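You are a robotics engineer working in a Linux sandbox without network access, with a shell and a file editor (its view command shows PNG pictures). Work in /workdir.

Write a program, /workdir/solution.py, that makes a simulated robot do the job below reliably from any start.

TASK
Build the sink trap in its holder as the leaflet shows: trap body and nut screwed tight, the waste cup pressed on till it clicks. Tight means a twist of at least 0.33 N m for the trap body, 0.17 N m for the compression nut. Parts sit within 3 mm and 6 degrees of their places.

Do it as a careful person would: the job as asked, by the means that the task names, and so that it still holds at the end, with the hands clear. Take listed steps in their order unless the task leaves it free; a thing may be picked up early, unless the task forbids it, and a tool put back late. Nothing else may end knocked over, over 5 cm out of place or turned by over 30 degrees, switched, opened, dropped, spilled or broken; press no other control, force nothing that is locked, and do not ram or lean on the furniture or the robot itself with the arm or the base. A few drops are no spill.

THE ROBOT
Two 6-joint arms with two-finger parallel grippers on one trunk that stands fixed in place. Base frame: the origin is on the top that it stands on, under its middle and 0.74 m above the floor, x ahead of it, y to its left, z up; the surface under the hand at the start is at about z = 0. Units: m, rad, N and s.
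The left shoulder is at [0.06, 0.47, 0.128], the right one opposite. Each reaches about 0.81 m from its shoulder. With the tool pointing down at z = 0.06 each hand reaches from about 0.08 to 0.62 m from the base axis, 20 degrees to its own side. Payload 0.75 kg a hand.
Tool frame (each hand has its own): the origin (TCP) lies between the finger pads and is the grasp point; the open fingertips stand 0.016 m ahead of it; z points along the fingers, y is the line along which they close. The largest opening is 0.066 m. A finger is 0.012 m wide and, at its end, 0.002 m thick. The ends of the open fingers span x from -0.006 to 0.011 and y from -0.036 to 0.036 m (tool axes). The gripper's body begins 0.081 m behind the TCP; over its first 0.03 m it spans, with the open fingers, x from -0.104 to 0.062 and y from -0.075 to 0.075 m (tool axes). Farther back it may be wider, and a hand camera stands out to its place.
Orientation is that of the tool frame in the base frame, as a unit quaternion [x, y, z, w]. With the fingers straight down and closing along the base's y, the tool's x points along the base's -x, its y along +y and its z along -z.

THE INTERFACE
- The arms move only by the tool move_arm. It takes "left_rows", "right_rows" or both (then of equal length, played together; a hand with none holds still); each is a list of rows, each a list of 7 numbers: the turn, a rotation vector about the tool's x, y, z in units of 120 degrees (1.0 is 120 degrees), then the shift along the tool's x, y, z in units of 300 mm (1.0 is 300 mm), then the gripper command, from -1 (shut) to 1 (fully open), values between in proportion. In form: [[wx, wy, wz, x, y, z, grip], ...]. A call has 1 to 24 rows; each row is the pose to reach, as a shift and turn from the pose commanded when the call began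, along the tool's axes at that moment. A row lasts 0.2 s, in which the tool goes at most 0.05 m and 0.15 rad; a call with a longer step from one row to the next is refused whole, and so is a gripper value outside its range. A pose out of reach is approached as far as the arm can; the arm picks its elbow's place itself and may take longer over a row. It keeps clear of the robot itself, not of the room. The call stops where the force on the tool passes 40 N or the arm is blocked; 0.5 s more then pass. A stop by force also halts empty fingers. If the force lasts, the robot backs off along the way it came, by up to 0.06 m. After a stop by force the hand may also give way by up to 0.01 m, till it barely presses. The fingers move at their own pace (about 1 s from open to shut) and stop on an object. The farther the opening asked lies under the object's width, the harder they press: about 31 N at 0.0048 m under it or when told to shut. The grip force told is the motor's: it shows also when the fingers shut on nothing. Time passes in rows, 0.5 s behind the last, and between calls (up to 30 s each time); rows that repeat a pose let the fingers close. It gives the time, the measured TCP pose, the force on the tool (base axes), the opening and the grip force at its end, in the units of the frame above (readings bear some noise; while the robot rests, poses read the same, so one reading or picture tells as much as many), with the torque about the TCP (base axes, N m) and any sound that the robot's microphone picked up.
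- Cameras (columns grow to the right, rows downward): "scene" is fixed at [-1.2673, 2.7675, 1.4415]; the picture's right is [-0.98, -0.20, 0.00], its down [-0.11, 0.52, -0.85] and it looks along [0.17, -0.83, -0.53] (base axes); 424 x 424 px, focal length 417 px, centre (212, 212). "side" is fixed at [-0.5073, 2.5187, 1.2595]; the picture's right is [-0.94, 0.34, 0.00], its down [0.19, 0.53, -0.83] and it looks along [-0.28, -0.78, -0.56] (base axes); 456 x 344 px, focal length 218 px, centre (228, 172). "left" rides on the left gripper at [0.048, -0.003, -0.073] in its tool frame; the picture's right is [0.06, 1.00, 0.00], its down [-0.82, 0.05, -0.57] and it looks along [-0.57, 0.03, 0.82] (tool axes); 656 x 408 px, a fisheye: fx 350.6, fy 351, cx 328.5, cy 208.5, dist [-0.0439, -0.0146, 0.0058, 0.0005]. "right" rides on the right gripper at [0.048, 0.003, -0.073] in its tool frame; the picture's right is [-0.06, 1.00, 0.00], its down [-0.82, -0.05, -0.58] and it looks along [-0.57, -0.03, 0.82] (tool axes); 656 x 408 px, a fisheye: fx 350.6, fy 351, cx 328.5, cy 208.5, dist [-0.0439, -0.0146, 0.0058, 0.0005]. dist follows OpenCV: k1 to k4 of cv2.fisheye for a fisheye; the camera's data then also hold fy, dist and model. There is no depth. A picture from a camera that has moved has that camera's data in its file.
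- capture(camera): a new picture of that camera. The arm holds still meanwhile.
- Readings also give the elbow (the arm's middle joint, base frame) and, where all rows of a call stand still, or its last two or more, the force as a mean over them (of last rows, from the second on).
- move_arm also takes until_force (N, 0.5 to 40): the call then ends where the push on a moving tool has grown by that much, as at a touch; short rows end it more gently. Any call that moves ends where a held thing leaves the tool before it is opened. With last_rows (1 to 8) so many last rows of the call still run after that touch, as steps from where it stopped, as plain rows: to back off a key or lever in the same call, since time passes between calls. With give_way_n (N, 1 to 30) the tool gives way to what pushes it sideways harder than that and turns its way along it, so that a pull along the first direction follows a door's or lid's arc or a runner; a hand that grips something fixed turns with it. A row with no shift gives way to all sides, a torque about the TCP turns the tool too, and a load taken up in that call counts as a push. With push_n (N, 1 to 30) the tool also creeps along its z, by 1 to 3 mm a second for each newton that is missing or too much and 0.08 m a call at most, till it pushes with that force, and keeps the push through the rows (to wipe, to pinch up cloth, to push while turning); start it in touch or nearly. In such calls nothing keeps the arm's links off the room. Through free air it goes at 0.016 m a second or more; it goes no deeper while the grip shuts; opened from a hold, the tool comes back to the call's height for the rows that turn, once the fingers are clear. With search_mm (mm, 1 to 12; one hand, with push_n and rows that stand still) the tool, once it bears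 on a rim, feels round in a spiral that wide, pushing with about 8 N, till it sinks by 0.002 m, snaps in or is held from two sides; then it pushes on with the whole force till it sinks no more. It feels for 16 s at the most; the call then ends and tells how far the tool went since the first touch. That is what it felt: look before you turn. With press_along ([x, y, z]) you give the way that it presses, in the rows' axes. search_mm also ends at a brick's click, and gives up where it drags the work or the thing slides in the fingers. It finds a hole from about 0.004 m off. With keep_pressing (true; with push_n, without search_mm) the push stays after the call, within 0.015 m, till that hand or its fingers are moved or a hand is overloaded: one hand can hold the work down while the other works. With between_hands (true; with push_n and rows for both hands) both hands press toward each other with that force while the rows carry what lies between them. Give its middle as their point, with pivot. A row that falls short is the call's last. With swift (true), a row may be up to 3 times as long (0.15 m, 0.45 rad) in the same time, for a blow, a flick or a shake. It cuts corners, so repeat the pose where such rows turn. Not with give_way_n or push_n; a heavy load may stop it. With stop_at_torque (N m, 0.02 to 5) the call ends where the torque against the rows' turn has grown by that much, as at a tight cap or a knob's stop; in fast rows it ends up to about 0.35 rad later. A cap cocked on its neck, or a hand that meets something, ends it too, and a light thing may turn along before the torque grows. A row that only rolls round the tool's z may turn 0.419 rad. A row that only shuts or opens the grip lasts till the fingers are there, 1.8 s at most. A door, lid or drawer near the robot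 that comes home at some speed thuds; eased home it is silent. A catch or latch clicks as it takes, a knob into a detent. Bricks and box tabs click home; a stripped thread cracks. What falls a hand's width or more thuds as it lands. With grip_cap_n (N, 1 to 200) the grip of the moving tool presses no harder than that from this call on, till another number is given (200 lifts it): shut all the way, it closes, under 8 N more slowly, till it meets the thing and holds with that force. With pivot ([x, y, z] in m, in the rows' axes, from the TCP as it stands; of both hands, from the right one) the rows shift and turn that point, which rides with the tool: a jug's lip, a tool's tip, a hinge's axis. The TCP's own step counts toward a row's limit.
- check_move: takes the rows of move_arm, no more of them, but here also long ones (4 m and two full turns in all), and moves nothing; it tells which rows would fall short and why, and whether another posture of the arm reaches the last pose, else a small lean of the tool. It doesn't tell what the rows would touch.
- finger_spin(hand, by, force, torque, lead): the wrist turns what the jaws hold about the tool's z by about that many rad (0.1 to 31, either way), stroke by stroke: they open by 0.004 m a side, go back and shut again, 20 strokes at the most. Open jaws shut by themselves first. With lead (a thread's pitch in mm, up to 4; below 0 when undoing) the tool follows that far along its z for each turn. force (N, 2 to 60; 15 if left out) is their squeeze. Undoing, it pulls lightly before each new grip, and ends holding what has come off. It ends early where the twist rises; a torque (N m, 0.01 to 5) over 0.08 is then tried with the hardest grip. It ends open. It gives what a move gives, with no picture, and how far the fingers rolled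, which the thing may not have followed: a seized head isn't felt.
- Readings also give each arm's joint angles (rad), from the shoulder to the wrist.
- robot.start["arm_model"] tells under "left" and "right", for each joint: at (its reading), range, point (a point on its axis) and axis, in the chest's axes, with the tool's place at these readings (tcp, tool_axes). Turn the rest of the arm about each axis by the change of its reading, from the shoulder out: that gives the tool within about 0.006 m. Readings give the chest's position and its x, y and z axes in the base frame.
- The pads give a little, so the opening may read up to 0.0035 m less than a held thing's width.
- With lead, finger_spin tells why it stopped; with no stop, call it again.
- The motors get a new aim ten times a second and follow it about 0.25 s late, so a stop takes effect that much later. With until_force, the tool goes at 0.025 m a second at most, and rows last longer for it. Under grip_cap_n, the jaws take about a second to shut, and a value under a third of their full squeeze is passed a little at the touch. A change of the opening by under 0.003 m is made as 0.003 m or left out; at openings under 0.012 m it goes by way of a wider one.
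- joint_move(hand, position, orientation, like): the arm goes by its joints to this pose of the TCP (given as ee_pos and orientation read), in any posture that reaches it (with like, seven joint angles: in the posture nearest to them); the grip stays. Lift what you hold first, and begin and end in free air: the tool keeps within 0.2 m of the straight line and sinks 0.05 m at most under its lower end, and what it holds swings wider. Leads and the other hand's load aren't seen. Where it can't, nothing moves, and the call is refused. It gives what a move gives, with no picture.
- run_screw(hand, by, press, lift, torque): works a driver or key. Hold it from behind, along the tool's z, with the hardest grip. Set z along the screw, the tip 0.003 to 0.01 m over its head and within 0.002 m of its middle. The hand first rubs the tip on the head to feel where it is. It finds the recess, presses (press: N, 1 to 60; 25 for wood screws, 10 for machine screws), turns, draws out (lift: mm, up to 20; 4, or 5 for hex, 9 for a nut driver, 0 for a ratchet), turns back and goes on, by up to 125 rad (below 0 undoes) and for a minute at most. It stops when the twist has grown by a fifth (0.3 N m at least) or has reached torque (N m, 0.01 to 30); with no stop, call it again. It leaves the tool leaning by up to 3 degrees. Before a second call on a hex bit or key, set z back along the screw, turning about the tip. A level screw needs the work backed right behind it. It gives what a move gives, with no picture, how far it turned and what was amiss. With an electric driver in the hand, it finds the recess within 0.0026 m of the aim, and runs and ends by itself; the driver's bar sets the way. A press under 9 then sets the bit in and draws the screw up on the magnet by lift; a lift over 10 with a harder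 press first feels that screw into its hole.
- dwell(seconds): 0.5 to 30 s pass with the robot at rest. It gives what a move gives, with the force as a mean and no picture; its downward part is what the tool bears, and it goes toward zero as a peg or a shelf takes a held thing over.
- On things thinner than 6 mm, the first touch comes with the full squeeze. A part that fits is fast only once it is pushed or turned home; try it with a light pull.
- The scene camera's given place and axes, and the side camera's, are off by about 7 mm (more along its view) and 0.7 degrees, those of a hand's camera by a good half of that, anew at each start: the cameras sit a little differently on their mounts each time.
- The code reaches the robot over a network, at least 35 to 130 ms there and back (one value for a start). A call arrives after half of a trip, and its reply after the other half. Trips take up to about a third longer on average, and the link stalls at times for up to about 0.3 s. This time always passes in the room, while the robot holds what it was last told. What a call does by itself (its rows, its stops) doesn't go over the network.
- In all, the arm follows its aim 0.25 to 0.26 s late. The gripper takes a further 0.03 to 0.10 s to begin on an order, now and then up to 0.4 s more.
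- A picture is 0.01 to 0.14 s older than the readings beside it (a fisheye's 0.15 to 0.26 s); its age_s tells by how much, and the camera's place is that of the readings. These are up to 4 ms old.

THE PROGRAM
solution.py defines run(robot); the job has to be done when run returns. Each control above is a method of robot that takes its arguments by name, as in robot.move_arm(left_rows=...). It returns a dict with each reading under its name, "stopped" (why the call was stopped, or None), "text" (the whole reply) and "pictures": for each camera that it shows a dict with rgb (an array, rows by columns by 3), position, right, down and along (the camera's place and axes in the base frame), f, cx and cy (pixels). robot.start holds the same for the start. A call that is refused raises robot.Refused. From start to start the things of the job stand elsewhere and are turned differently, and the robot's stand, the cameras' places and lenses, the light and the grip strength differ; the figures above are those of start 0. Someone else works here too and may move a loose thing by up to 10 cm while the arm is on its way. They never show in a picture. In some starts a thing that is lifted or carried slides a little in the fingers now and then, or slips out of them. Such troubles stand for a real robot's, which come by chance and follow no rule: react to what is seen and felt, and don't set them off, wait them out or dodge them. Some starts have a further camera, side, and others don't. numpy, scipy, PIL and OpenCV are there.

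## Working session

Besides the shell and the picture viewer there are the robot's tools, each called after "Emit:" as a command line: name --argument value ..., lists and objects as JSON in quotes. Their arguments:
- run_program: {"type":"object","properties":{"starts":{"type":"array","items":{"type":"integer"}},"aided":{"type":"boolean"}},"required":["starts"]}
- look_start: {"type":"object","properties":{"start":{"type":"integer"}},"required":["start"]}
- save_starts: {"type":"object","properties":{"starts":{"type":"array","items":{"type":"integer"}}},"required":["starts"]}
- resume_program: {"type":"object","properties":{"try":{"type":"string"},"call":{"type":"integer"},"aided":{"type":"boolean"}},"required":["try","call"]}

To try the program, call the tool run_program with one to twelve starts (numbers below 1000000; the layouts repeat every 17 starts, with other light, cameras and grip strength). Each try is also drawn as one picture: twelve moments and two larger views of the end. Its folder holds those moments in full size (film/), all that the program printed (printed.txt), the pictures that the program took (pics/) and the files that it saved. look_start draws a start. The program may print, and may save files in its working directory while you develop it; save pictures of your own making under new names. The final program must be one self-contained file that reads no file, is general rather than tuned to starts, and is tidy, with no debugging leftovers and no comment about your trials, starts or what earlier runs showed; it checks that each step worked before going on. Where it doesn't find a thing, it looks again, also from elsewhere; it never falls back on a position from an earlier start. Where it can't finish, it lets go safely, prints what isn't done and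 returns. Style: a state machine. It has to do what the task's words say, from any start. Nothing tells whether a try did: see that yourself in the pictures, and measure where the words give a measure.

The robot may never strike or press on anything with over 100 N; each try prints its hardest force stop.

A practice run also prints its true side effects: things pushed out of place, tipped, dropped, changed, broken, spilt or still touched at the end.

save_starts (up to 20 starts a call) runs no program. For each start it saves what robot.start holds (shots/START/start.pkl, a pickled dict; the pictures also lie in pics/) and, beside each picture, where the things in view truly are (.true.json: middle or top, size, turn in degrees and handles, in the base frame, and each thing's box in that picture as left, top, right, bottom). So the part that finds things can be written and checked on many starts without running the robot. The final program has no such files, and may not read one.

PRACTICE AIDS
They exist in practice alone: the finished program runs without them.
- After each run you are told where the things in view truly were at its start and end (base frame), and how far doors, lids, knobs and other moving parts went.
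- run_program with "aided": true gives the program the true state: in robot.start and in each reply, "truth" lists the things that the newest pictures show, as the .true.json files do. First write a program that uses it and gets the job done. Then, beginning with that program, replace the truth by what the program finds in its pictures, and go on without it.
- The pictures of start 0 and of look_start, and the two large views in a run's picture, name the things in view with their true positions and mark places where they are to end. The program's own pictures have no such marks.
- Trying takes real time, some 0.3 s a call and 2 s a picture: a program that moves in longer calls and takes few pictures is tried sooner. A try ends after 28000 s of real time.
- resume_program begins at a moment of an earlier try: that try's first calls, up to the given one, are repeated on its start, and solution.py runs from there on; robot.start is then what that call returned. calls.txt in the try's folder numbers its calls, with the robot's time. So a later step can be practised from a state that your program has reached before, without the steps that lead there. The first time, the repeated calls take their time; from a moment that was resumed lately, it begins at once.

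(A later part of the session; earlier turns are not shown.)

```bash
cd /workdir; cat src/00_head.py src/10_arm.py src/20_shapes.py
```

```text
"""Builds the sink trap in its holder, part by part, in the leaflet's order.

The hands' readings are off by several degrees, so the robot first calibrates
both arms on the things in front of it.  Each part then passes through the
states of `Builder`: it is found, gripped, measured in the hand, set in its
place, screwed or pressed home, and checked in a new picture.

Lengths are in m and angles in rad, except in the tables of shapes (mm).
"""
from collections import Counter
from copy import copy
from dataclasses import dataclass
from itertools import product

import cv2
import numpy as np
from scipy.optimize import least_squares
from scipy.spatial.transform import Rotation

MM = 0.001
DEG = np.pi / 180
UP = np.array([0.0, 0.0, 1.0])


class Setback(Exception):
    """A step did not work; the state machine decides how to go on."""


# ---------------------------------------------------------------- geometry

def turn(vector):
    return cv2.Rodrigues(np.asarray(vector, float))[0]


def turn_vector(matrix):
    return Rotation.from_matrix(matrix).as_rotvec()


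def about_z(angle):
    return turn([0, 0, angle])


def about_y(angle):
    return turn([0, angle, 0])


def wrap(angle, period=2 * np.pi):
    return (angle + period / 2) % period - period / 2


def norm(vectors):
    return np.linalg.norm(vectors, axis=-1)


def apart(points, other):
    """The distance as seen from above."""
    return np.hypot(points[..., 0] - float(other[0]), points[..., 1] - float(other[1]))


def unit(vectors):
    return vectors / (norm(vectors)[..., None] + 1e-12)


def heading(vector):
    return np.arctan2(vector[1], vector[0])


class Pose:
    """A frame with origin p and axes R (as columns)."""

    def __init__(self, p=(0, 0, 0), R=None):
        self.p = np.array(p, float)
        self.R = np.eye(3) if R is None else R

    def __mul__(self, other):
        return Pose(self.p + self.R @ other.p, self.R @ other.R)

    def inverse(self):
        return Pose(-self.p @ self.R, self.R.T)

    def outward(self, points):
        return points @ self.R.T + self.p

    def inward(self, points):
        return (points - self.p) @ self.R

    def shifted(self, shift):
        return Pose(self.p + shift, self.R)

    def raised(self, height):
        return self.shifted(height * UP)

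    def nudged(self, twist):
        """Shifted by twist[:3] and turned about its origin by twist[3:]."""
        return Pose(self.p + twist[:3], turn(twist[3:]) @ self.R)

    def twist_from(self, other):
        return np.r_[self.p - other.p, turn_vector(self.R @ other.R.T)]

    def swung(self, angle, centre):
        """Turned about the vertical through centre."""
        R = about_z(angle)
        return Pose(centre + R @ (self.p - centre), R @ self.R)

    @property
    def yaw(self):
        return heading(self.R[:, 0])

    @property
    def tilt(self):
        return np.arccos(np.clip(self.R[2, 2], -1, 1))


def hand_axes(yaw, lean):
    """Fingers down, then leaning toward the heading yaw, where the camera looks too."""
    return about_z(yaw) @ about_y(np.pi - lean)


# -------------------------------------------------------------------- arms

UPPER_ARM = np.array([0.0595, 0.0, 0.3])
FOREARM = 0.3
HAND = 0.1998
REACH = 0.601
WIDEST = 0.066
JOINT_LOW = np.array([-2.9, -0.9, 0.25, -2.9, 0.25, -2.85])
JOINT_HIGH = np.array([2.9, 1.19, 3.0, 2.9, 2.05, 2.85])
JOINT_DRAG = np.array([0.07, 0.55, 0.25, 0.1, 0.07, 0.07]) * DEG     # how far friction keeps a joint behind
SHOULDER_SLIP = 1.1 * DEG
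STIFFNESS = 250     # N m per rad, of shoulder and elbow
TOUCH = 9.0         # N; a push that friction alone does not explain
LAST_DROP = 0.01    # the end of a way down, which has to be straight
FINGERTIPS = np.array([0, 0, 0.016])
TIP_CORNERS = np.array([(-1.2, 0, 15.9), (8.6, 0, 15.9)]) * MM
FINGER_POINTS = np.array([(x, side * y, z) for side in (1, -1) for x, y, z in (
    (4, 2, 16), (14, 14, -12), (-11, 4, -12), (24, 35, -35), (-20, 6, -35), (24, 42, -60))]) * MM
HAND_POINTS = np.array([(x, y, z) for x in (-104, -70, -35, 0, 30, 62) for y in (-75, -38, 0, 38, 75)
                        for z in (-81, -125)] + [(55, y, -68) for y in (-20, 20)]
                       + [(x, 0, z) for x in (-45, 45) for z in (-160, -200)]) * MM


def stated_camera(picture):
    return Pose(picture["position"], turn(turn_vector(np.c_[picture["right"], picture["down"], picture["along"]])))


class Arm:
    """One arm.  Poses going in and out are true ones; `errors` links them to the readings.

    errors holds the joints' zeros, the twist of the arm's foot and that of the camera's mount.
    """

    SPREAD = np.r_[np.array([1.5, 1, 1, 3, 3, 3]) * DEG, [9 * MM] * 3, [0.3 * DEG] * 3,
                   [0.2 * MM] * 3, [0.2 * DEG] * 3]

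    def __init__(self, robot, name):
        self.robot = robot
        self.name = name
        model = robot.start["arm_model"][name]
        self.shoulder = np.add(model["point"][1], robot.start["chest position"])
        self.sense = np.sign(model["axis"][0][2])
        self.side = np.sign(self.shoulder[1])
        self.errors = np.zeros(18)
        self.reply = robot.start
        self.command = self.reading
        self.drag = np.zeros(6)
        self.opening = WIDEST
        self.clicks = 0
        self.stated_mount = self.reading.inverse() * stated_camera(robot.start["pictures"][name])
        self.seen_mount = self.stated_mount

    def read(self, what):
        return np.array(self.reply[f"{self.name}_{what}"], float)

    @property
    def reading(self):
        return Pose(self.read("ee_pos"), Rotation.from_quat(self.read("orientation")).as_matrix())

    @property
    def joints(self):
        return np.delete(self.read("joint angles"), 2)

    @property
    def gap(self):
        return float(self.read("finger_gap"))

    @property
    def pose(self):
        return self.true_pose(self.reading, self.joints, self.errors)

    @property
    def mount(self):
        return self.mount_for(self.errors)

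    def mount_for(self, errors):
        return Pose().nudged(errors[12:]) * self.seen_mount

    def forward(self, q):
        upper = about_z(self.sense * q[0]) @ about_y(q[1])
        fore = upper @ about_y(q[2])
        hand = fore @ about_z(self.sense * q[3]) @ about_y(q[4]) @ about_z(self.sense * q[5])
        return Pose(self.shoulder + upper @ UPPER_ARM + FOREARM * fore[:, 2] + HAND * hand[:, 2], hand)

    def backward(self, pose):
        """Joint angles for a pose; the arm is stretched toward one that is too far."""
        wrist = pose.p - HAND * pose.R[:, 2] - self.shoulder
        upper, crank = norm(UPPER_ARM), np.arctan2(UPPER_ARM[0], UPPER_ARM[2])
        cosine = (wrist @ wrist - upper ** 2 - FOREARM ** 2) / (2 * upper * FOREARM)
        bend = np.arccos(np.clip(cosine, -1, 0.99))
        lift = (np.arctan2(norm(wrist[:2]), wrist[2]) - crank
                - np.arctan2(FOREARM * np.sin(bend), upper + FOREARM * np.cos(bend)))
        rest = (about_z(heading(wrist)) @ about_y(lift + bend + crank)).T @ pose.R
        return np.array([self.sense * heading(wrist), lift, bend + crank,
                         self.sense * heading(rest[:, 2]), np.arccos(np.clip(rest[2, 2], -1, 1)),
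                         self.sense * np.arctan2(rest[2, 1], -rest[2, 0])])

    def foot(self, errors):
        return Pose(self.shoulder).nudged(errors[6:12]) * Pose(-self.shoulder)

    def true_pose(self, reading, joints, errors):
        slip = self.forward(joints + errors[:6]).twist_from(self.forward(joints))
        return self.foot(errors) * reading.nudged(slip)

    def joints_for(self, pose):
        return self.backward(self.foot(self.errors).inverse() * pose) - self.errors[:6]

    def reading_for(self, pose):
        return self.forward(self.joints_for(pose))

    def bearing(self, point):
        return heading(point - self.shoulder)

    def leeway(self, pose):
        """How far the hand is from meeting the arm's foot, and the elbow from standing out sideways over it."""
        q = self.joints_for(pose)
        overhang = self.side * UPPER_ARM[2] * np.sin(q[1]) * np.sin(self.sense * q[0])
        points = pose.outward(np.vstack([HAND_POINTS, FINGER_POINTS])) - self.shoulder
        return min(0.11 - overhang, np.maximum(norm(points[:, :2]), points[:, 2]).min() - 0.08)

    def reaches(self, pose, spare=0.002):
        q = self.joints_for(pose)
        reading = self.forward(q)
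        wrist = reading.p - HAND * reading.R[:, 2] - self.shoulder
        return bool(norm(wrist) < REACH - spare and norm(wrist[:2]) > 0.1
                    and np.all(q > JOINT_LOW) and np.all(q < JOINT_HIGH) and self.leeway(pose) > 0)

    def leanings(self, pose):
        """Those leanings of the pose about the fingertips that are in reach, the least first."""
        tips = Pose(pose.outward(FINGERTIPS), about_z(self.bearing(pose.p)))
        return filter(self.reaches, (tips * Pose(R=about_y(lean * DEG)) * tips.inverse() * pose
                                     for lean in sorted(range(-30, 31), key=abs)))

    def confirms(self, pose):
        """Asks the robot about a pose near the arm's own foot, with a little to spare."""
        if self.leeway(pose) > 0.04:
            return True
        nearer = self.reading_for(pose.shifted(0.006 * unit(self.shoulder - pose.p)))
        return "body" not in self.robot.check_move(**self.rows([nearer]))["text"]

    def within_reach(self, pose):
        return next(filter(self.confirms, self.leanings(pose)), pose)

    def rows(self, commands):
        steps = [self.command.inverse() * command for command in commands]
        grip = np.clip(2 * self.opening / WIDEST - 1, -1, 1)
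        return {f"{self.name}_rows": [np.r_[turn_vector(step.R) / (120 * DEG), step.p / 0.3, grip].tolist()
                                      for step in steps]}

    def play(self, commands, **options):
        """Runs commanded poses as rows; returns why the arm stopped, or None."""
        for first in range(0, len(commands), 24):
            batch = commands[first:first + 24]
            self.reply = self.robot.move_arm(**self.rows(batch), **options)
            text, short = self.reply["text"], self.reading.twist_from(batch[-1])
            self.clicks += "snap" in text or "click" in text
            if self.reply["stopped"] or ("out of reach" in text and norm(short[:3]) + 0.1 * norm(short[3:]) > 0.02):
                self.command, self.drag = self.reading, np.zeros(6)
                return self.reply["stopped"] or "out of reach"
            for change in np.diff([self.backward(command) for command in [self.command] + batch], axis=0):
                self.drag = np.clip(self.drag + change, -JOINT_DRAG, JOINT_DRAG)
            self.command = batch[-1]
        return None

    def path(self, start, end, stride):
        """Readings from one to another, with all joints turning evenly."""
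        first, last = self.backward(start), self.backward(end)
        probes = [self.forward(q) for q in np.linspace(first, last, 9)]
        twists = np.array([after.twist_from(before) for before, after in zip(probes, probes[1:])])
        count = int(8 * max(norm(twists[:, :3]).max() / stride, norm(twists[:, 3:]).max() / 0.135)) + 1
        return [self.forward(q) for q in np.linspace(first, last, count + 1)[1:]]

    def between(self, start, end):
        """Poses on the way from one to another."""
        readings = self.path(self.reading_for(start), self.reading_for(end), 0.02)
        return [self.true_pose(reading, self.backward(reading), self.errors) for reading in readings]

    def go(self, *poses, stride=0.035, rest=0):
        """Moves through free air by way of the poses."""
        commands = [self.command]
        for pose in poses:
            commands += self.path(commands[-1], self.reading_for(pose), stride)
        stopped = self.play(commands[1:] + commands[-1:] * rest)
        if stopped:
            raise Setback(stopped)

    def rise(self, height, rest=0):
        poses = map(self.pose.raised, np.linspace(0, height, int(height / 0.012) + 2)[1:])
        self.go(*map(self.within_reach, poses), rest=rest)

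    def aimed_at(self, point, distance, yaw, lean):
        """The pose from which the camera has the point in the middle of its picture."""
        axes, mount = hand_axes(yaw, lean), self.mount
        return Pose(point - axes @ (mount.p + distance * mount.R[:, 2]), axes)

    def slopes(self, frame):
        """The twist of a frame that rides on the tool, for a turn of each joint."""
        q = self.joints
        return np.array([(self.forward(q + nudge) * frame).twist_from(self.forward(q) * frame)
                         for nudge in 1e-5 * np.eye(6)]) / 1e-5

    def bend(self, change):
        """Changes the commanded joint angles."""
        stopped = self.play(self.path(self.command, self.forward(self.backward(self.command) + change), 0.035))
        if stopped:
            raise Setback(stopped)

    def step(self, goal, frame, sink, gain, fine=False):
        """Lowers the command by sink and corrects it sideways toward the goal of a frame that rides on the tool.

        The shoulder sticks and slips by millimetres, so fine steps leave it at rest where the elbow can stand in.
        """
        twist = goal.twist_from(self.pose * frame) * gain * np.array([1, 1, 0, 0.6, 0.6, 1])
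        twist[2] = -sink
        q, weights = self.joints, np.array([1, 1, 1, 0.03, 0.03, 0.1])
        fine = fine and q[1] + q[2] < 135 * DEG
        slopes = np.diag([1, not fine, 1, 1, 1, 1]) @ self.slopes(frame) * weights
        change = np.linalg.solve(slopes @ slopes.T + 1e-6 * np.eye(6), slopes @ (twist * weights))
        slack = (np.sign(change) * JOINT_DRAG - self.drag) * np.minimum(abs(change) / (0.1 * DEG), 1)
        if fine:
            slack[1] = -self.drag[1]
        self.bend(change + slack)
        return (self.pose * frame).p - goal.p

    @property
    def push(self):
        return self.read("wrist_force")[2]

    def lower(self, goal, frame=Pose(), stride=3 * MM, gain=0.6, exact=False, until=0.5 * MM):
        """Sinks stepwise to the goal; returns the height left where it is held up before."""
        heights = [(self.pose * frame).p[2] - goal.p[2]]
        while heights[-1] > until and self.push < TOUCH:
            fine = exact and heights[-1] < SHOULDER_SLIP * norm(goal.p - self.shoulder)
            heights.append(self.step(goal, frame, np.clip(0.6 * heights[-1], 0.7 * MM, stride), gain, fine)[2])
            if len(heights) > 12 and heights[-12] - heights[-1] < 0.5 * MM:
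                break
        return heights[-1]

    def descend(self, goal, exact=True):
        """Lowers the empty hand to the goal, leaning on the way where the reach asks for it."""
        for height in np.arange(LAST_DROP, self.pose.p[2] - goal.p[2], LAST_DROP)[::-1]:
            self.lower(self.within_reach(goal.raised(height + 0.004)).raised(-0.004), stride=5 * MM, until=0.004)
        return self.lower(goal, stride=4 * MM, exact=exact)

    def settle(self, goal, frame=Pose(), within=1.2 * MM):
        """Makes up the last millimetres to the goal."""
        miss = (self.pose * frame).p - goal.p
        for _ in range(10):
            if (norm(miss[:2]) > within or abs(miss[2]) > 1.2 * MM) and (self.push < TOUCH or miss[2] < 0):
                miss = self.step(goal, frame, 0.6 * miss[2], 0.5, fine=True)

    def lift(self, height, frame=Pose()):
        """Rises stepwise as far as the reach allows, so that the joints' friction does not drag the hand aside."""
        goal = (self.pose * frame).raised(height)
        for _ in range(40):
            if self.step(goal, frame, -2.5 * MM, 0.7)[2] >= 0 or not self.reaches(self.pose.raised(0.006), 0):
                break

    def bear_down(self, force):
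        """Adds to the joints' torques till the hand presses straight down with the force, sinks in or hears a click."""
        depth, clicks = self.pose.p[2] - 0.012, self.clicks
        for _ in range(25):
            if self.push < force and self.pose.p[2] > depth and self.clicks == clicks:
                self.bend(-2 * self.slopes(Pose())[:, 2] / STIFFNESS)

    def ease_off(self, force=0):
        """Takes the command to where the hand stands, or so far under it that the hand rests with the force."""
        q = self.backward(self.reading) - force * self.slopes(Pose())[:, 2] / STIFFNESS
        self.play(self.path(self.command, self.forward(q), 0.02))

    def roll(self, angle, pace=20 * DEG, **options):
        """Rolls the wrist alone; above 0 is clockwise as seen from over it."""
        angles = np.linspace(0, angle, int(abs(angle) / pace - 0.01) + 2)[1:]
        return self.play([self.command * Pose(R=about_z(part)) for part in angles], **options)

    def grip(self, opening, force=200):
        self.opening = opening
        self.play([self.command] * 2, grip_cap_n=force)

    def look(self, close_up=True):
        return View(self, self.robot.capture(camera=self.name)["pictures"][self.name], close_up)


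# ------------------------------------------------------------------ shapes

RAY_STEPS = np.r_[np.arange(0.8, 10, 0.8), np.arange(10, 110, 1.6)] * MM


class Solid:
    """A section (r, z in mm, anticlockwise) swept round an axis, smoothly or in six flats.

    `edges` lists for points on its edges: the place, the direction and the two faces' normals.
    """

    def __init__(self, section, hexagonal=False, frame=Pose()):
        self.hexagonal, self.frame = hexagonal, frame
        section = np.array(section, float)
        raster = np.zeros((320, 180), np.uint8)
        cv2.fillPoly(raster, [np.round((section + [0, 1]) * 64).astype(np.int32)], 1, shift=4)
        self.raster = cv2.erode(raster, np.ones((3, 3), np.uint8), borderType=cv2.BORDER_REPLICATE)
        corners = np.insert(section, 1, 0, axis=1) * MM
        runs = np.roll(corners, -1, axis=0) - corners
        normals = unit(np.cross([0, 1, 0], runs))
        edges = []
        for corner, run, before, after in zip(corners, runs, np.roll(normals, 1, axis=0), normals):
            if corner[0] == 0:
                continue
            sides = 6 if hexagonal else max(int(2.5 * corner[0] / MM), 16)
            half = np.tan(np.pi / sides)
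            level = [[corner + [0, share * half * corner[0], 0], [0, 1, 0], before, after]
                     for share in (np.linspace(-0.8, 0.8, 10) if hexagonal else [0]) if before @ run < 0]
            count = int(abs(run[2]) / (3 * MM))
            upright = [[point + [0, half * point[0], 0], unit(run), after, about_z(2 * np.pi / sides) @ after]
                       for point in (corner + run * (index + 0.5) / count for index in range(count))]
            edges += [np.reshape(level + upright, (-1, 4, 3)) @ (frame.R @ about_z(2 * np.pi * side / sides)).T
                      for side in range(sides)]
        self.edges = np.vstack(edges)
        self.edges[:, 0] += frame.p

    def holds(self, points):
        points = self.frame.inward(points) * (4 / MM)
        radius = np.hypot(points[..., 0], points[..., 1])
        if self.hexagonal:
            radius *= np.cos(wrap(np.arctan2(points[..., 1], points[..., 0]), 60 * DEG))
        rows = np.clip(points[..., 2] + 4.5, 0, self.raster.shape[0] - 1).astype(int)
        return self.raster[rows, np.minimum(radius + 0.5, self.raster.shape[1] - 1).astype(int)] > 0


@dataclass(eq=False)
class Shape:
    name: str
    tint: str           # the colour channel in which it stands out
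    levels: tuple       # heights at which its foot usually stands, mm
    marks: list         # circles to search for: r (below 0 for a hole) and z, mm
    solids: list
    period: float = 0   # the turn after which it looks the same; 0 if round

    def __post_init__(self):
        self.edges = np.vstack([solid.edges for solid in self.solids])
        self.height = self.edges[:, 0, 2].max()
        self.radius = norm(self.edges[:, 0, :2]).max()
        self.crown = self.marks[0][1] * MM * UP

    def hides(self, points, eye, steps=RAY_STEPS):
        rays = points[:, None] + unit(eye - points)[:, None] * steps[:, None]
        return np.any([solid.holds(rays).any(axis=1) for solid in self.solids], axis=0)

    def outline(self, eye):
        """Edge points seen from the eye, their directions, and the way in which the tint falls.

        Light parts show their shading; the others only stand out against what lies behind them.
        """
        points, along, first, second = self.edges.transpose(1, 0, 2)
        facing = [np.sum((eye - points) * normals, axis=1) > 0 for normals in (first, second)]
        contour = facing[0] != facing[1]
        drop = (first - second)[:, 2:]
        shaded = self.tint == "light"
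        seen = contour | (facing[0] & (abs(drop[:, 0]) > 0.8) & shaded)
        seen[seen] = ~self.hides(points[seen], eye, RAY_STEPS if shaded else np.r_[RAY_STEPS, -RAY_STEPS])
        out = np.where(contour[:, None], first + second, (second - first) * drop)
        return points[seen], along[seen], out[seen]


def ring(inner, outer, top, bottom=0):
    return [(inner, bottom), (outer, bottom), (outer, top), (inner, top)]


def washer(inner, outer, top, bevel=0.7):
    return [(inner, bevel), (inner + bevel, 0), (outer - bevel, 0), (outer, bevel),
            (outer, top - bevel), (outer - bevel, top), (inner + bevel, top), (inner, top - bevel)]


HOLDER = Shape("trap holder", "blue", (0,), [(40, 39), (40, 24), (-28, 39), (-26, 24)],
               [Solid([(25, 24), (38.2, 24), (38.2, 39), (26.9, 39), (25, 36)], hexagonal=True)], 60 * DEG)
BOWL = Shape("trap bowl", "light", (4,), [(24, 61), (-20.4, 61)],
             [Solid([(0, 15.8), (29, 15.8), (29, 45.3), (24, 45.3), (24, 60.7), (22.3, 62.4), (20.5, 61), (20.5, 18),
                     (0, 18)]),
              Solid(ring(0, 24.3, 16), hexagonal=True)], 60 * DEG)
CATCHER = Shape("sediment catcher", "green", (4,), [(19.2, 15), (19.2, 0), (6.3, 58.5)],
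                [Solid([(0, 0), (19.2, 0), (19.2, 15), (17.1, 15), (17.1, 2), (2.5, 2), (2.5, 45), (6.3, 45),
                        (6.3, 58.5), (0, 58.5)])])
BOWL_SEAL = Shape("bowl seal", "dark", (12,), [(28.7, 2.5), (-24.1, 2.5)], [Solid(washer(24.5, 28.6, 5))])
BODY = Shape("trap body", "light", (4, 0), [(20.6, 67.2), (-16.45, 67.2)],
             [Solid([(25, 0), (29, 0), (29, 17.8), (25, 17.8), (25, 52), (20.6, 52), (20.6, 66.4), (18.6, 68),
                     (16.5, 66.4), (16.5, 38), (13.5, 38), (13.5, 35), (20, 35), (20, 16), (25, 16)]),
              Solid([(13.5, 22), (16, 22), (16, 41), (17, 41), (17, 49), (13.5, 49)],
                    frame=Pose([0, 0, 36 * MM], about_y(90 * DEG)))], 360 * DEG)
PIPE = Shape("inlet pipe", "light", (4,), [(15.8, 72.8), (-13.4, 72.8)],
             [Solid([(13.6, 0), (16, 0), (16, 71.7), (14.8, 73), (13.6, 73)])])
PIPE_SEAL = Shape("pipe seal", "red", (12,), [(20.8, 4), (-16.4, 4)], [Solid(washer(16.8, 20.5, 8))])
THRUST_RING = Shape("thrust ring", "blue", (12,), [(20.6, 2.5), (-16.6, 2.5)], [Solid(washer(16.8, 20.5, 5))])
NUT = Shape("compression nut", "light", (4, 0), [(25.5, 27), (-16.65, 27)],
            [Solid([(21, 0), (26.2, 0), (26.1, 25.5), (24.5, 27.5), (16.8, 27.5), (17.3, 25), (21, 25)])])
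CUP = Shape("waste cup", "light", (4,), [(29.4, 38.5), (-12, 21)],
            [Solid([(16.5, 0), (20, 0), (20, 16.3), (28.6, 16.3), (28.6, 36), (29.5, 38.4), (28.6, 39), (26.2, 38.7),
                    (24.9, 37), (24.9, 21), (11.8, 21), (11.8, 16.3), (16.5, 16.3)])])
STRAINER = Shape("strainer basket", "light", (4,), [(24, 15), (-21.6, 15), (6.4, 30.5)],
                 [Solid([(0, 0), (24, 0), (24, 14.6), (22.2, 14.6), (22.2, 2), (2.5, 2), (2.5, 19), (6.5, 19),
                         (6.4, 30.3), (0, 31)])])
SHAPES = [HOLDER, BOWL, CATCHER, BOWL_SEAL, BODY, PIPE, PIPE_SEAL, THRUST_RING, NUT, CUP, STRAINER]
RINGS = [BOWL_SEAL, PIPE_SEAL, THRUST_RING]


class Fingers:
    """The fingers as their hand's camera sees them, in the tool's frame (mm, y from the pad outward)."""

    CORNERS = np.array([(-33, 8.8, -71), (-19.75, 5.1, -35), (-1.18, -0.12, 15.9), (8.57, -0.13, 15.9),
                        (8.57, 2.1, 15.9), (14.14, 14.4, -12), (17.5, 21, -26), (25, 30, -28), (25, 90, -30),
                        (25, 90, -71)])
    tint = "dark"

    def __init__(self, gap):
        self.sides = [(self.CORNERS * MM + [0, gap / 2, 0]) * [1, side, 1] for side in (1, -1)]

    def borders(self):
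        return [np.vstack([np.linspace(a, b, 8) for a, b in zip(corners, np.roll(corners, -1, axis=0))])
                for corners in self.sides]

    def outline(self, eye):
        edges = []
        for corners in self.sides:
            middle = corners[1:6].mean(axis=0)
            for first, count in ((1, 25), (2, 10), (4, 20)):
                start, end = corners[first:first + 2]
                edges += [(point, unit(end - start), point - middle)
                          for point in np.linspace(start, end, count + 2)[1:-1]]
        return np.array(edges).transpose(1, 0, 2)
```

```bash
cd /workdir; cat src/30_vision.py src/40_calib.py
```

```text
# ------------------------------------------------------------------ vision

TINTS = {
    "light": lambda r, g, b: np.minimum(r, b),
    "dark": lambda r, g, b: -(r + g + b) / 3,
    "red": lambda r, g, b: r - g,
    "green": lambda r, g, b: g - r,
    "blue": lambda r, g, b: b - r,
    "any": lambda r, g, b: np.dstack([r, g, b]),
}
TABLE_MIDDLE, TABLE_SPAN = np.array([0.3, 0.05, 0.0]), 0.55
FAINT = 3.0     # grey levels per pixel at which an edge counts by half


def sample(image, pixels, border=cv2.BORDER_CONSTANT):
    shape = pixels.shape[:-1] + image.shape[2:]
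    if not pixels.size:
        return np.zeros(shape)
    spots = pixels.reshape(len(pixels), -1, 2).astype(np.float32)
    return cv2.remap(image, spots, None, cv2.INTER_LINEAR, borderMode=border).reshape(shape)


class View:
    """A hand camera's picture with the readings that go with it."""

    def __init__(self, arm, picture, close_up=False):
        self.arm, self.picture, self.close_up = arm, picture, close_up
        self.reading = stated_camera(picture) * arm.stated_mount.inverse()
        self.joints, self.gap = arm.joints, arm.gap
        self.update()

    def camera_for(self, errors):
        return self.arm.true_pose(self.reading, self.joints, errors) * self.arm.mount_for(errors)

    def update(self):
        """Takes over the arm's latest calibration."""
        self.camera = self.camera_for(self.arm.errors)
        free = np.zeros(self.picture["rgb"].shape[:2], np.uint8)
        cv2.circle(free, (int(self.picture["cx"]), int(self.picture["cy"])), 340, 1, -1)
        for border in Fingers(self.gap).borders():
            cv2.fillPoly(free, [np.round(self.pixels(self.arm.mount.inward(border))).astype(np.int32)], 0)
        self.free = cv2.erode(free, np.ones((9, 9), np.uint8), borderValue=0)

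    def from_hand(self):
        """The same view with the tool's frame in place of the base frame."""
        view = copy(self)
        view.camera = self.arm.mount
        return view

    def pixels(self, rays):
        lens = self.picture
        off_axis = np.hypot(rays[..., 0], rays[..., 1]) + 1e-12
        angle = np.arctan2(off_axis, rays[..., 2])
        bent = angle * np.polyval(np.r_[lens["dist"][::-1], 1], np.minimum(angle, 1.4) ** 2)
        return (rays[..., :2] * (bent / off_axis)[..., None] * [lens["f"], lens["fy"]]
                + [lens["cx"] - 0.5, lens["cy"] - 0.5])

    def project(self, points):
        return self.pixels(self.camera.inward(points))

    def shows(self, points):
        return sample(self.free, self.project(points)) > 0

    def tinted(self, tint, window=...):
        return TINTS[tint](*cv2.split(self.picture["rgb"][window].astype(np.float32)))

    def slope(self, tint, pixels, normals, blur):
        """The tint's rise along the normals, in a blurred cut of the picture round the pixels."""
        size, spots, rim = self.free.shape[::-1], pixels.reshape(-1, 2), 3 * blur + 3
        low = np.clip(spots.min(axis=0, initial=max(size)) - rim, 0, np.subtract(size, 1)).astype(int)
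        high = np.clip(spots.max(axis=0, initial=0) + rim, low + 1, size).astype(int)
        cut = cv2.GaussianBlur(self.tinted(tint, np.s_[low[1]:high[1], low[0]:high[0]]), (0, 0), blur)
        ahead, behind = (sample(cut, pixels - low + way * normals, cv2.BORDER_REPLICATE) for way in (1, -1))
        return (ahead - behind) * (max(blur, 1) / 2)

    def fall(self, tint, pixels, normals, blur=0.8):
        """How steeply the tint falls along the normals.  In a close-up any edge may be a light part's."""
        fall = -self.slope(tint, pixels, normals, blur)
        if tint == "light" and self.close_up:
            return 0.2 * fall + 0.8 * norm(self.slope("any", pixels, normals, blur)) / np.sqrt(3)
        return fall

    def outline(self, shape, pose, screens=()):
        """The shape's edge points that neither fingers nor screens hide, and their normals in the picture."""
        points, along, out = shape.outline(pose.inward(self.camera.p))
        points, along, out = pose.outward(points), along @ pose.R.T, out @ pose.R.T
        seen = self.shows(points)
        for screen, place in screens:
            seen &= ~screen.hides(place.inward(points), place.inward(self.camera.p))
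        points, along, out = points[seen], along[seen], out[seen]
        pixels = self.project(points)
        normals = unit(self.project(points + 1e-5 * along) - pixels) @ [[0, 1], [-1, 0]]
        outward = np.sum((self.project(points + 1e-5 * out) - pixels) * normals, axis=1)
        return points, normals * np.sign(outward)[:, None]

    def match(self, tint, points, normals, reach):
        """For each point the offset (pixels) to the likeliest edge within reach, and a weight."""
        offsets = np.arange(-reach - 1, reach + 1.1, 0.5)
        spots = self.project(points)[:, None] + normals[:, None] * offsets[:, None]
        fall = self.fall(tint, spots, normals[:, None])
        before, here, after = fall[:, :-4], fall[:, 2:-2], fall[:, 4:]
        peaks = np.where((here >= fall[:, 1:-3]) & (here >= fall[:, 3:-1]), np.maximum(here, 0), 0)
        best = np.arange(len(points)), np.argmax(peaks * np.exp(-1.5 * (offsets[2:-2] / reach) ** 2), axis=1)
        fine = (after - before)[best] / np.maximum(4 * here - 2 * before - 2 * after, 1e-6)[best]
        return offsets[2:-2][best[1]] + np.clip(fine, -0.5, 0.5), peaks[best] ** 2 / (peaks[best] ** 2 + FAINT ** 2)


@dataclass
class Fit:
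    pose: Pose
    support: float      # the share of the outline in sight that lies on an edge
    count: int          # points of the outline in sight


def doubt(across, up, tilt, yaw):
    """A spread for `fit`, from mm and degrees."""
    return np.r_[np.array([across, across, up]) * MM, np.array([tilt, tilt, yaw]) * DEG]


def fit(views, shape, pose, spread, reaches=(6, 4, 3, 2, 2), screens=()):
    """Draws the shape's outline onto the edges in the views; spread is the doubt in the first pose."""
    start, support = pose, np.zeros(0)
    for reach in reaches:
        matrix = np.diag(1 / np.square(spread))
        pull = matrix @ start.twist_from(pose)
        support = np.zeros(0)
        for view in views:
            points, normals = view.outline(shape, pose, screens)
            offsets, weights = view.match(shape.tint, points, normals, reach)
            moved = view.project(points[:, None] + 1e-5 * np.eye(3)) - view.project(points)[:, None]
            slopes = np.sum(moved * normals[:, None], axis=2) / 1e-5
            slopes = np.c_[slopes, np.cross(points - pose.p, slopes)]
            weights = weights / (1 + (2.5 * offsets / reach) ** 2)
            matrix += (slopes.T * weights) @ slopes
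            pull += (slopes.T * weights) @ offsets
            support = np.r_[support, weights]
        pose = pose.nudged(np.linalg.solve(matrix, pull))
    return Fit(pose, support.sum() / max(len(support), 1), len(support))


def contrast(views, shape, pose, blur, screens=()):
    """How well the shape's outline agrees with the views, from -1 to 1."""
    falls = np.zeros(1)
    for view in views:
        points, normals = view.outline(shape, pose, screens)
        falls = np.r_[falls, view.fall(shape.tint, view.project(points), normals, blur)]
    return np.mean(falls / (abs(falls) + 2 * FAINT))


def best_turn(views, shape, pose, screens=()):
    """The pose turned about its axis to where the outline agrees best with the views."""
    poses = [pose * Pose(R=about_z(angle)) for angle in np.arange(0, shape.period, 6 * DEG)] or [pose]
    return max(poses, key=lambda turned: contrast(views, shape, turned, 1.5, screens))


def best_shift(views, shape, pose, shifts, blur, screens=()):
    """The pose shifted to where the outline agrees best with the views, and that agreement (-1 to 1)."""
    scores, count = np.zeros(len(shifts)), 1
    for view in views:
        points, normals = view.outline(shape, pose, screens)
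        for batch in np.array_split(np.arange(len(shifts)), len(shifts) // 500 + 1):
            falls = view.fall(shape.tint, view.project(points + shifts[batch, None]), normals, blur)
            scores[batch] += np.sum(falls / (abs(falls) + 2 * FAINT), axis=1)
        count += len(points)
    return pose.shifted(shifts[np.argmax(scores)]), scores.max() / count


def lattice(*spans, step):
    """Shifts that fill a box of the given half widths."""
    axes = [np.arange(-round(span / step), round(span / step) + 1) * step for span in spans]
    return np.stack(np.meshgrid(*axes), axis=-1).reshape(-1, len(spans))


def search(views, shape, centre, span, level, cell=1.25 * MM):
    """Maps how well the shape's marks agree with the views for each place of its foot round the centre."""
    coarse = int(span / cell / 4) + 1
    ticks = (np.arange(8 * coarse) - 4 * coarse + 0.5) * cell
    places = np.dstack(np.meshgrid(*map(np.float32, (centre[0] + ticks, centre[1] + ticks, [level]))))
    scores = np.zeros(places.shape[:2], np.float32)
    for height in {z for _, z in shape.marks}:
        plane = cv2.resize(places, (coarse, coarse), interpolation=cv2.INTER_AREA) + height * MM * UP
        field, total = np.zeros((2,) + scores.shape, np.float32), 0.3
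        for view in views:
            nearness = np.minimum(0.3 / norm(plane - view.camera.p), 1) ** 4
            layers = cv2.resize(np.dstack([view.project(plane), nearness]).astype(np.float32), scores.shape)
            image = cv2.GaussianBlur(sample(view.tinted(shape.tint), layers[..., :2]), (0, 0), 0.6)
            weight = sample(view.free, layers[..., :2]) * layers[..., 2]
            slope = np.array(np.gradient(image)[::-1])
            field += slope * (weight / (np.hypot(*slope) + 2 * FAINT))
            total = total + weight
        size = int(shape.radius / cell) + 3
        spokes = np.array(np.mgrid[-size:size + 1, -size:size + 1][::-1]) * cell
        distance = np.hypot(*spokes) + 1e-9
        kernel = 0
        for radius in (r * MM for r, z in shape.marks if z == height):
            band = np.exp(-((distance - abs(radius)) / cell) ** 2)
            kernel = kernel - np.sign(radius) * spokes / distance * band / band.sum()
        scores += sum(cv2.filter2D(layer / total, -1, weights, borderType=cv2.BORDER_CONSTANT)
                      for layer, weights in zip(field, kernel))
    return places.reshape(-1, 3), scores.ravel() / len(shape.marks)


def neighbours(shape, place, places):
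    return [(other, spot) for other, spot in places.items() if other is not shape and apart(spot.p, place.p) < 0.13]


def vacant(spots, shape, places):
    """Which spots no other shape takes up."""
    return np.all([apart(spots, place.p) > 0.03 for other, place in places.items() if other is not shape], axis=0)


def find(views, shape, centre, span, places, levels=None):
    """The best fit of the upright shape within span of the centre, or None."""
    fits = []
    for level in levels or shape.levels:
        spots, scores = search(views, shape, centre, span + shape.radius, level * MM)
        scores *= vacant(spots, shape, places)
        for _ in range(2):
            pose = Pose(spots[np.argmax(scores)])
            if scores.max() > 0.15:
                near = [view for view in views if norm(view.camera.p - pose.p) < 0.38]
                screens = neighbours(shape, pose, places)
                pose = best_turn(near, shape, pose, screens)
                fits.append(fit(near, shape, pose, doubt(3, 3, 0.01, 5 if shape.period else 0.01), screens=screens))
            scores *= apart(spots, pose.p) > 0.02
    best = max(fits, key=lambda found: found.support, default=None)
    return best if best and best.support > 0.3 and best.count > 40 else None


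def seek(views, shape, pose, across, up, screens=()):
    """The best fit of the shape within so many mm of the pose."""
    shifts = lattice(across * MM, across * MM, up * MM, step=MM)
    pose, _ = best_shift(views, shape, pose, shifts, 1.5, screens)
    return fit(views, shape, pose, doubt(2, min(up, 2) + 0.01, 0.01, 3 if shape.period else 0.01), screens=screens)


def pin_down(views, shape, pose, across, up, screens):
    """Like seek, for a shape that may be turned any way about its axis."""
    rough = seek(views, shape, pose, across, up, screens).pose
    return seek(views, shape, best_turn(views, shape, rough, screens), 2, 2, screens)


def seek_askew(views, shape, middle, tilts, across, up, screens=()):
    """The best fit of the shape with its middle near that point, leaning any way by one of the tilts (degrees)."""
    foot, shifts = Pose(-shape.height / 2 * UP), lattice(across * MM, across * MM, up * MM, step=2 * MM)
    guesses = [best_shift(views, shape, Pose(middle, about_z(yaw) @ about_y(tilt * DEG)) * foot, shifts, 2.5, screens)
               for tilt in tilts for yaw in np.arange(0, 360, 20 if tilt else 360) * DEG]
    starts = [pose for pose, _ in sorted(guesses, key=lambda guess: -guess[1])[:4]]
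    return max((fit(views, shape, pose, doubt(3, 3, 10, 10), (8, 5, 3, 2, 2), screens) for pose in starts),
               key=lambda found: found.support)


def find_in_hand(view, shape, expected, screens):
    """The best fit in the tool's frame of a part that may have slid or swung between the pads."""
    view, pad = view.from_hand(), Pose([0, 0, 0.012])
    shifts = lattice(9 * MM, 0, 9 * MM, step=0.7 * MM) + 5 * MM * UP
    guesses = [best_shift([view], shape, pad * Pose(R=about_y(angle)) * pad.inverse() * expected, shifts, 2, screens)
               for angle in np.linspace(-1, 1, 13) * (48 if shape in RINGS else 24) * DEG]
    starts = [expected] + [pose for pose, _ in sorted(guesses, key=lambda guess: -guess[1])[:3]]
    fits = [fit([view], shape, pose, doubt(3, 3, 5, 5), (8, 5, 3, 2, 2), screens) for pose in starts]
    return max(fits, key=lambda found: found.support * min(found.count / 45, 1) + 0.08 * (found is fits[0]))


# ------------------------------------------------------------- calibration

def calibrate_mount(arm, views):
    """Finds the camera's place on the hand from the fingers, which stay sharp in the mean of all views."""
    view = views[0].from_hand()
    view.picture = dict(view.picture, rgb=sum(other.picture["rgb"] / len(views) for other in views))
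    view.free = np.ones_like(view.free)
    fingers = Fingers(view.gap)
    pose, _ = best_shift([view], fingers, Pose(), lattice(*[12 * MM] * 3, step=MM), blur=3)
    found = fit([view], fingers, pose, doubt(5, 5, 0.5, 0.5), reaches=(8, 6, 4, 3, 2, 2))
    arm.seen_mount = found.pose.inverse() * arm.mount
    arm.errors[12:] = 0
    for other in views:
        other.update()
    return found


def rough_sightings(views):
    """Each view's best match for each shape, where several views roughly agree on its place."""
    sightings, places = [], {}
    for shape in (HOLDER, PIPE_SEAL, THRUST_RING, CATCHER, BOWL_SEAL, STRAINER, CUP, BOWL):
        hits = []
        for view in views:
            ahead = view.camera.p + 0.2 * view.camera.R[:, 2]
            spots, scores = search([view], shape, ahead, 0.22, shape.levels[0] * MM, cell=1.7 * MM)
            scores *= vacant(spots, shape, places)
            hits.append((view, spots[np.argmax(scores)], scores.max()))
        _, spots, scores = map(np.array, zip(*hits))
        near = norm(spots[:, None] - spots) < 0.05
        agreed = near[np.argmax(near @ scores ** 4)]
        agreed &= scores > 0.6 * scores[agreed].max()
        places[shape] = Pose(spots[agreed].mean(axis=0))
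        sightings += [(view, shape, view.project(spot + shape.crown))
                      for (view, spot, _), kept in zip(hits, agreed) if kept]
    return sightings, places


def fine_sightings(views, places, reaches):
    sightings = []
    for view in views:
        for shape, place in places.items():
            crown = place.outward(shape.crown)
            if norm(crown - view.camera.p) < 0.42 and view.shows(crown[None])[0]:
                found = fit([view], shape, place, doubt(5, 1, 0.01, 0.01), reaches, neighbours(shape, place, places))
                if found.support > 0.45 and found.count > 50:
                    sightings.append((view, shape, view.project(found.pose.outward(shape.crown))))
    return sightings


def adjust(arms, sightings, places, scatter):
    """Solves for the arms' errors and the shapes' places; returns the sightings' misses in pixels."""
    shapes = list(places)
    by_view = {}
    for view, shape, pixel in sightings:
        by_view.setdefault(view, []).append(np.r_[shapes.index(shape), pixel])
    by_view = {view: np.array(rows) for view, rows in by_view.items()}
    crowns = np.array([shape.crown for shape in shapes])
    levels = np.array([np.mean(shape.levels) for shape in shapes]) * MM
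    slack = np.array([np.std(shape.levels) + 0.3 for shape in shapes]) * MM

    def unpack(values):
        errors, feet = np.split(values, [len(arms) * len(Arm.SPREAD)])
        return dict(zip(arms, errors.reshape(len(arms), -1) * Arm.SPREAD)), feet.reshape(-1, 3) * 0.01

    def misses(values):
        errors, feet = unpack(values)
        return np.vstack([view.pixels(view.camera_for(errors[view.arm]).inward((feet + crowns)[rows[:, 0].astype(int)]))
                          - rows[:, 1:] for view, rows in by_view.items()])

    def residuals(values):
        miss = misses(values) / scatter
        size = norm(miss)[:, None] / 2 + 1e-9
        return np.r_[(miss * np.sqrt(np.log1p(size ** 2)) / size).ravel(),
                     values[:-3 * len(shapes)], (unpack(values)[1][:, 2] - levels) / slack, (values - first) / 100]

    first = np.concatenate([arm.errors / Arm.SPREAD for arm in arms] + [places[shape].p / 0.01 for shape in shapes])
    best = least_squares(residuals, first, ftol=1e-3, max_nfev=12).x
    errors, feet = unpack(best)
    for arm in arms:
        arm.errors = errors[arm]
    for shape, foot in zip(shapes, feet):
        places[shape] = Pose(foot, places[shape].R)
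    return norm(misses(best))


def calibrate(arms, views):
    """Calibrates the arms on the views; returns the places of the shapes that they show."""
    for arm in arms:
        calibrate_mount(arm, [view for view in views if view.arm is arm])
    sightings, places = rough_sightings(views)
    for scatter, reaches in ((3, (8, 5, 3, 2)), (1, (3, 2, 2)), (0.4, None)):
        misses = adjust(arms, sightings, places, scatter)
        for view in views:
            view.update()
        if scatter == 1:
            for shape in SHAPES:
                centre, span = (places[shape].p, 0.06) if shape in places else (TABLE_MIDDLE, TABLE_SPAN)
                found = find(views, shape, centre, span, places)
                tr(shape.name, found and '%.2f'%found.support, end='; ')
                if found:
                    places[shape] = found.pose
        if reaches:
            sightings = fine_sightings(views, places, reaches)
    tr(len(misses), np.percentile(misses, [50, 80, 100]))
    return places
```

```bash
cd /workdir; cat src/50_plan.py
```

```text
# ---------------------------------------------------------------- planning

@dataclass
class Step:
    """One picture of the leaflet.  Lengths are in mm; heights are those of the part's foot over the table."""

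    shape: Shape
    onto: Shape         # the part whose rim it has to meet
    entry: float        # the height at which it meets that rim
    rest: float         # the height to which it sinks by its weight
    seat: float         # the height at which it ends
    width: float        # between the fingers
    tips: float         # the fingertips over its foot
    squeeze: float      # N
    wall: float = 0     # the radius at which a ring is pinched
    torque: float = 0   # N m, if it is screwed
    ledge: tuple = ()   # where the fingertips press or turn it home: their gap, and their height over its foot
    press: float = 11   # N, the most with which they bear down then

    @property
    def opening(self):
        return min(WIDEST, (self.width + 12) * MM)


STEPS = [
    Step(BOWL, HOLDER, entry=39, rest=25, seat=25, width=58, tips=27, squeeze=25),
    Step(CATCHER, BOWL, entry=87, rest=41, seat=41, width=13, tips=47, squeeze=20),
    Step(BOWL_SEAL, BOWL, entry=87, rest=71, seat=71, width=4, tips=1.7, squeeze=15, wall=26.3, ledge=(51, 5)),
    Step(BODY, BOWL, entry=87, rest=82, seat=76, width=41, tips=55, squeeze=25, ledge=(58, 8), torque=0.57),
    Step(PIPE, BODY, entry=144, rest=114, seat=114, width=32, tips=45, squeeze=20),
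    Step(PIPE_SEAL, PIPE, entry=187, rest=144, seat=144, width=4, tips=4, squeeze=15, wall=18.4, ledge=(36.5, 8)),
    Step(THRUST_RING, PIPE, entry=187, rest=179, seat=152, width=41, tips=-1, squeeze=15, ledge=(36.5, 5)),
    Step(NUT, PIPE, entry=187, rest=140, seat=134, width=52, tips=7, squeeze=25, ledge=(52, 9), torque=0.45),
    Step(CUP, PIPE, entry=187, rest=174, seat=171, width=58, tips=19, squeeze=25, ledge=(28, 21), press=36),
    Step(STRAINER, CUP, entry=210, rest=192, seat=192, width=13, tips=20, squeeze=20),
]
SURVEY = [(0.27, 0.28, 0, -15), (0.30, 0.40, -60, -15), (0.30, 0.24, 70, -20), (0.24, 0.24, 100, -15),
          (0.28, 0.25, -90, 0), (0.22, 0.10, -20, -10)]     # x, y, yaw and lean of the left hand
HOVER = 0.02        # how far over a rim a part or the fingertips wait for a last look


def tips_at(point, yaw, lean, aside=0.0):
    """The hand's pose with the lowest edge of its fingertips at the point, or so far aside of it."""
    axes = hand_axes(yaw, lean)
    return Pose(point - axes @ [(2 + 8 * np.sin(lean)) * MM, aside, 16 * MM], axes)


def clearance(pose, opening, places, but=None, load=np.zeros((0, 3))):
    """The distance of the hand and its load from the parts, the mast and the ground beyond the parts.

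    That ground is kept clear of for the leaflet and whatever else stands there.
    """
    hand = pose.outward(HAND_POINTS)
    fingers = FINGER_POINTS + np.sign(FINGER_POINTS) * [0, opening / 2, 0]
    points = np.vstack([hand, pose.outward(fingers), pose.outward(load)])
    feet = np.array([place.p for place in places.values()] + [[0.33, -0.3, 0]])
    x, y, z = points.T
    gaps = [hand[:, 2] - 0.008,
            np.maximum(feet[:, 0].max() + 0.07 + 0.35 * z - x, z - 0.28),
            np.maximum(y - feet[:, 1].min() + 0.07, z - 0.085),
            np.hypot(x - 0.03, y) - 0.06]
    for shape, place in places.items():
        if shape is not but:
            gaps.append(np.maximum(apart(points, place.p) - shape.radius, z - place.p[2] - shape.height))
    return np.concatenate(gaps).min()


def survey_poses(arm):
    poses = (Pose([x, arm.side * y, 0.2], hand_axes(arm.side * yaw * DEG, lean * DEG)) for x, y, yaw, lean in SURVEY)
    return list(filter(arm.reaches, poses))


def level_spots(places):
    """Where a part can be put down once the spot is free: where parts stand, and before and behind the holder."""
    return ([place.p for shape, place in places.items() if shape not in RINGS + [HOLDER]]
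            + [places[HOLDER].p + [way, 0, 0] for way in (-0.14, 0.14)])


def cramp(arm, pose):
    """The cost of a pose near the arm's own foot."""
    return 40 * max(0.035 - arm.leeway(pose), 0)


def plan_way(arm, goal, places, carried, load):
    """The corners of a way up, across and down that is as low as clears everything, bowed round the mast if need be."""
    def room(pose):
        return min(clearance(pose, arm.opening, places, carried, load), 3 * arm.leeway(pose) + 0.015)

    def lack(pose):
        wanted = min(HOVER, *(free + 0.3 * norm(pose.p - end.p) for end, free in zip(ends, rooms)))
        return max(wanted - 0.005 - room(pose), 0)

    first, last = ends = arm.pose, goal
    rooms, ways = [room(end) for end in ends], []
    for height, bow in product(max(first.p[2], last.p[2]) + np.arange(0, 0.2, 0.02), (0, 8 * DEG)):
        first, last = (next(arm.leanings(end.raised(height - end.p[2])), low) for end, low in zip(ends, (first, last)))
        across = arm.between(first, last)
        middle = across[(len(across) - 1) // 2].swung(arm.side * bow, arm.shoulder)
        ways.append((max(map(lack, arm.between(first, middle) + arm.between(middle, last))), (first, middle, last)))
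        if not ways[-1][0]:
            break
    least = min(short for short, _ in ways)
    tr('TIGHTWAY', np.r_[least, rooms] / MM) if least > .003 else 0
    if least > HOVER:
        raise Setback("there is no free way")
    return next(corners for short, corners in ways if short < least + 0.002)


def plan_view(arm, point, distance, swing, places):
    """A free pose that has the point in view, from as near that distance and side as can be, or None."""
    options = []
    for lean, more, farther in product(range(-30, 50, 5), (0, 25, 50, 75, -20, -45), (0, 0.04, 0.08, 0.14)):
        yaw = arm.bearing(point) + (swing + np.sign(swing) * more) * DEG
        pose = arm.aimed_at(point, distance + farther, yaw, lean * DEG)
        if arm.reaches(pose, 0.003):
            options.append(((abs(lean - 15) + abs(more)) * DEG + 9 * farther + 0.4 * cramp(arm, pose), pose))
    poses = (pose for _, pose in sorted(options, key=lambda option: option[0]))
    return next((pose for pose in poses if clearance(pose, WIDEST, places) > HOVER and arm.confirms(pose)), None)


def plan_grasp(arms, step, places):
    """The arm and the grasp for a part, leaning just as far as it takes to reach the trap with it.

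    Where that is cramped, an easier grasp serves to move the part to an open spot first.
    """
    point = places[step.shape].p + step.tips * MM * UP
    above = np.r_[places[step.onto].p[:2], (step.entry + step.tips) * MM + HOVER + 0.01]
    leans, options = np.arange(-30, 51, 5) * DEG, []
    for arm, aside in product([arm for arm in arms if arm.side * point[1] > -0.1], {step.wall * MM, -step.wall * MM}):
        direct = [lean for lean in leans if arm.reaches(tips_at(above, arm.bearing(above), lean, aside), 0.003)]
        for lean, swing in product(leans if direct else [], np.arange(-135, 136, 15) * DEG):
            grasp = tips_at(point, arm.bearing(point) + swing, lean, aside)
            if arm.reaches(grasp, 0.01) and arm.reaches(grasp.raised(LAST_DROP)):
                room = clearance(grasp, step.opening, places, step.shape)
                cost = (abs(lean) if lean in direct else min(np.abs(direct)) + 0.5 * abs(lean) + 0.4) + 0.1 * abs(swing)
                cost += max(40 * (0.025 - room), cramp(arm, grasp))
                cost += 3 * grasp.R[0, 1] ** 4 * (step.shape in RINGS)      # the rings' rests run along x
                options += [(cost, arm, grasp)] * bool(room > 0)
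    for _, arm, grasp in sorted(options, key=lambda option: option[0]):
        if arm.confirms(grasp):
            return arm, grasp
    raise Setback("no free grasp is in reach")


def plan_stroke(arms, point, places, sweeps, yaw=None):
    """The arm, its pose with the fingertips astride the point, and the widest sweep by which it can roll from there.

    Where a yaw is given, the fingers close across it.
    """
    loose = {shape: place for shape, place in places.items() if shape is HOLDER or apart(place.p, point) > 0.02}
    options = []
    for arm in arms:
        bearing = arm.bearing(point)
        upright = next(arm.leanings(Pose(point + FINGERTIPS + LAST_DROP * UP, hand_axes(bearing, 0))), None)
        for sweep in np.array(sweeps if upright else []) * DEG:
            rolls = np.arange(-90, 91, 30) * DEG - sweep / 2 if yaw is None else wrap(bearing - yaw + np.r_[0, np.pi])
            for roll in rolls:
                poses = [upright * Pose(R=about_z(roll + angle)) for angle in np.linspace(0, sweep, 9)]
                room = min(clearance(pose.raised(-LAST_DROP), WIDEST, loose) for pose in poses)
                if room > -0.015 and all(map(arm.reaches, poses)):
                    cost = norm(point - arm.shoulder) - 20 * upright.tilt - 0.3 * sweep + 0.1 * abs(roll + sweep / 2)
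                    options.append((cost - 100 * min(room, 0), arm, poses[0].raised(-LAST_DROP), sweep))
    if not options:
        raise Setback("the trap is out of reach")
    return min(options, key=lambda option: option[0])[1:]
```

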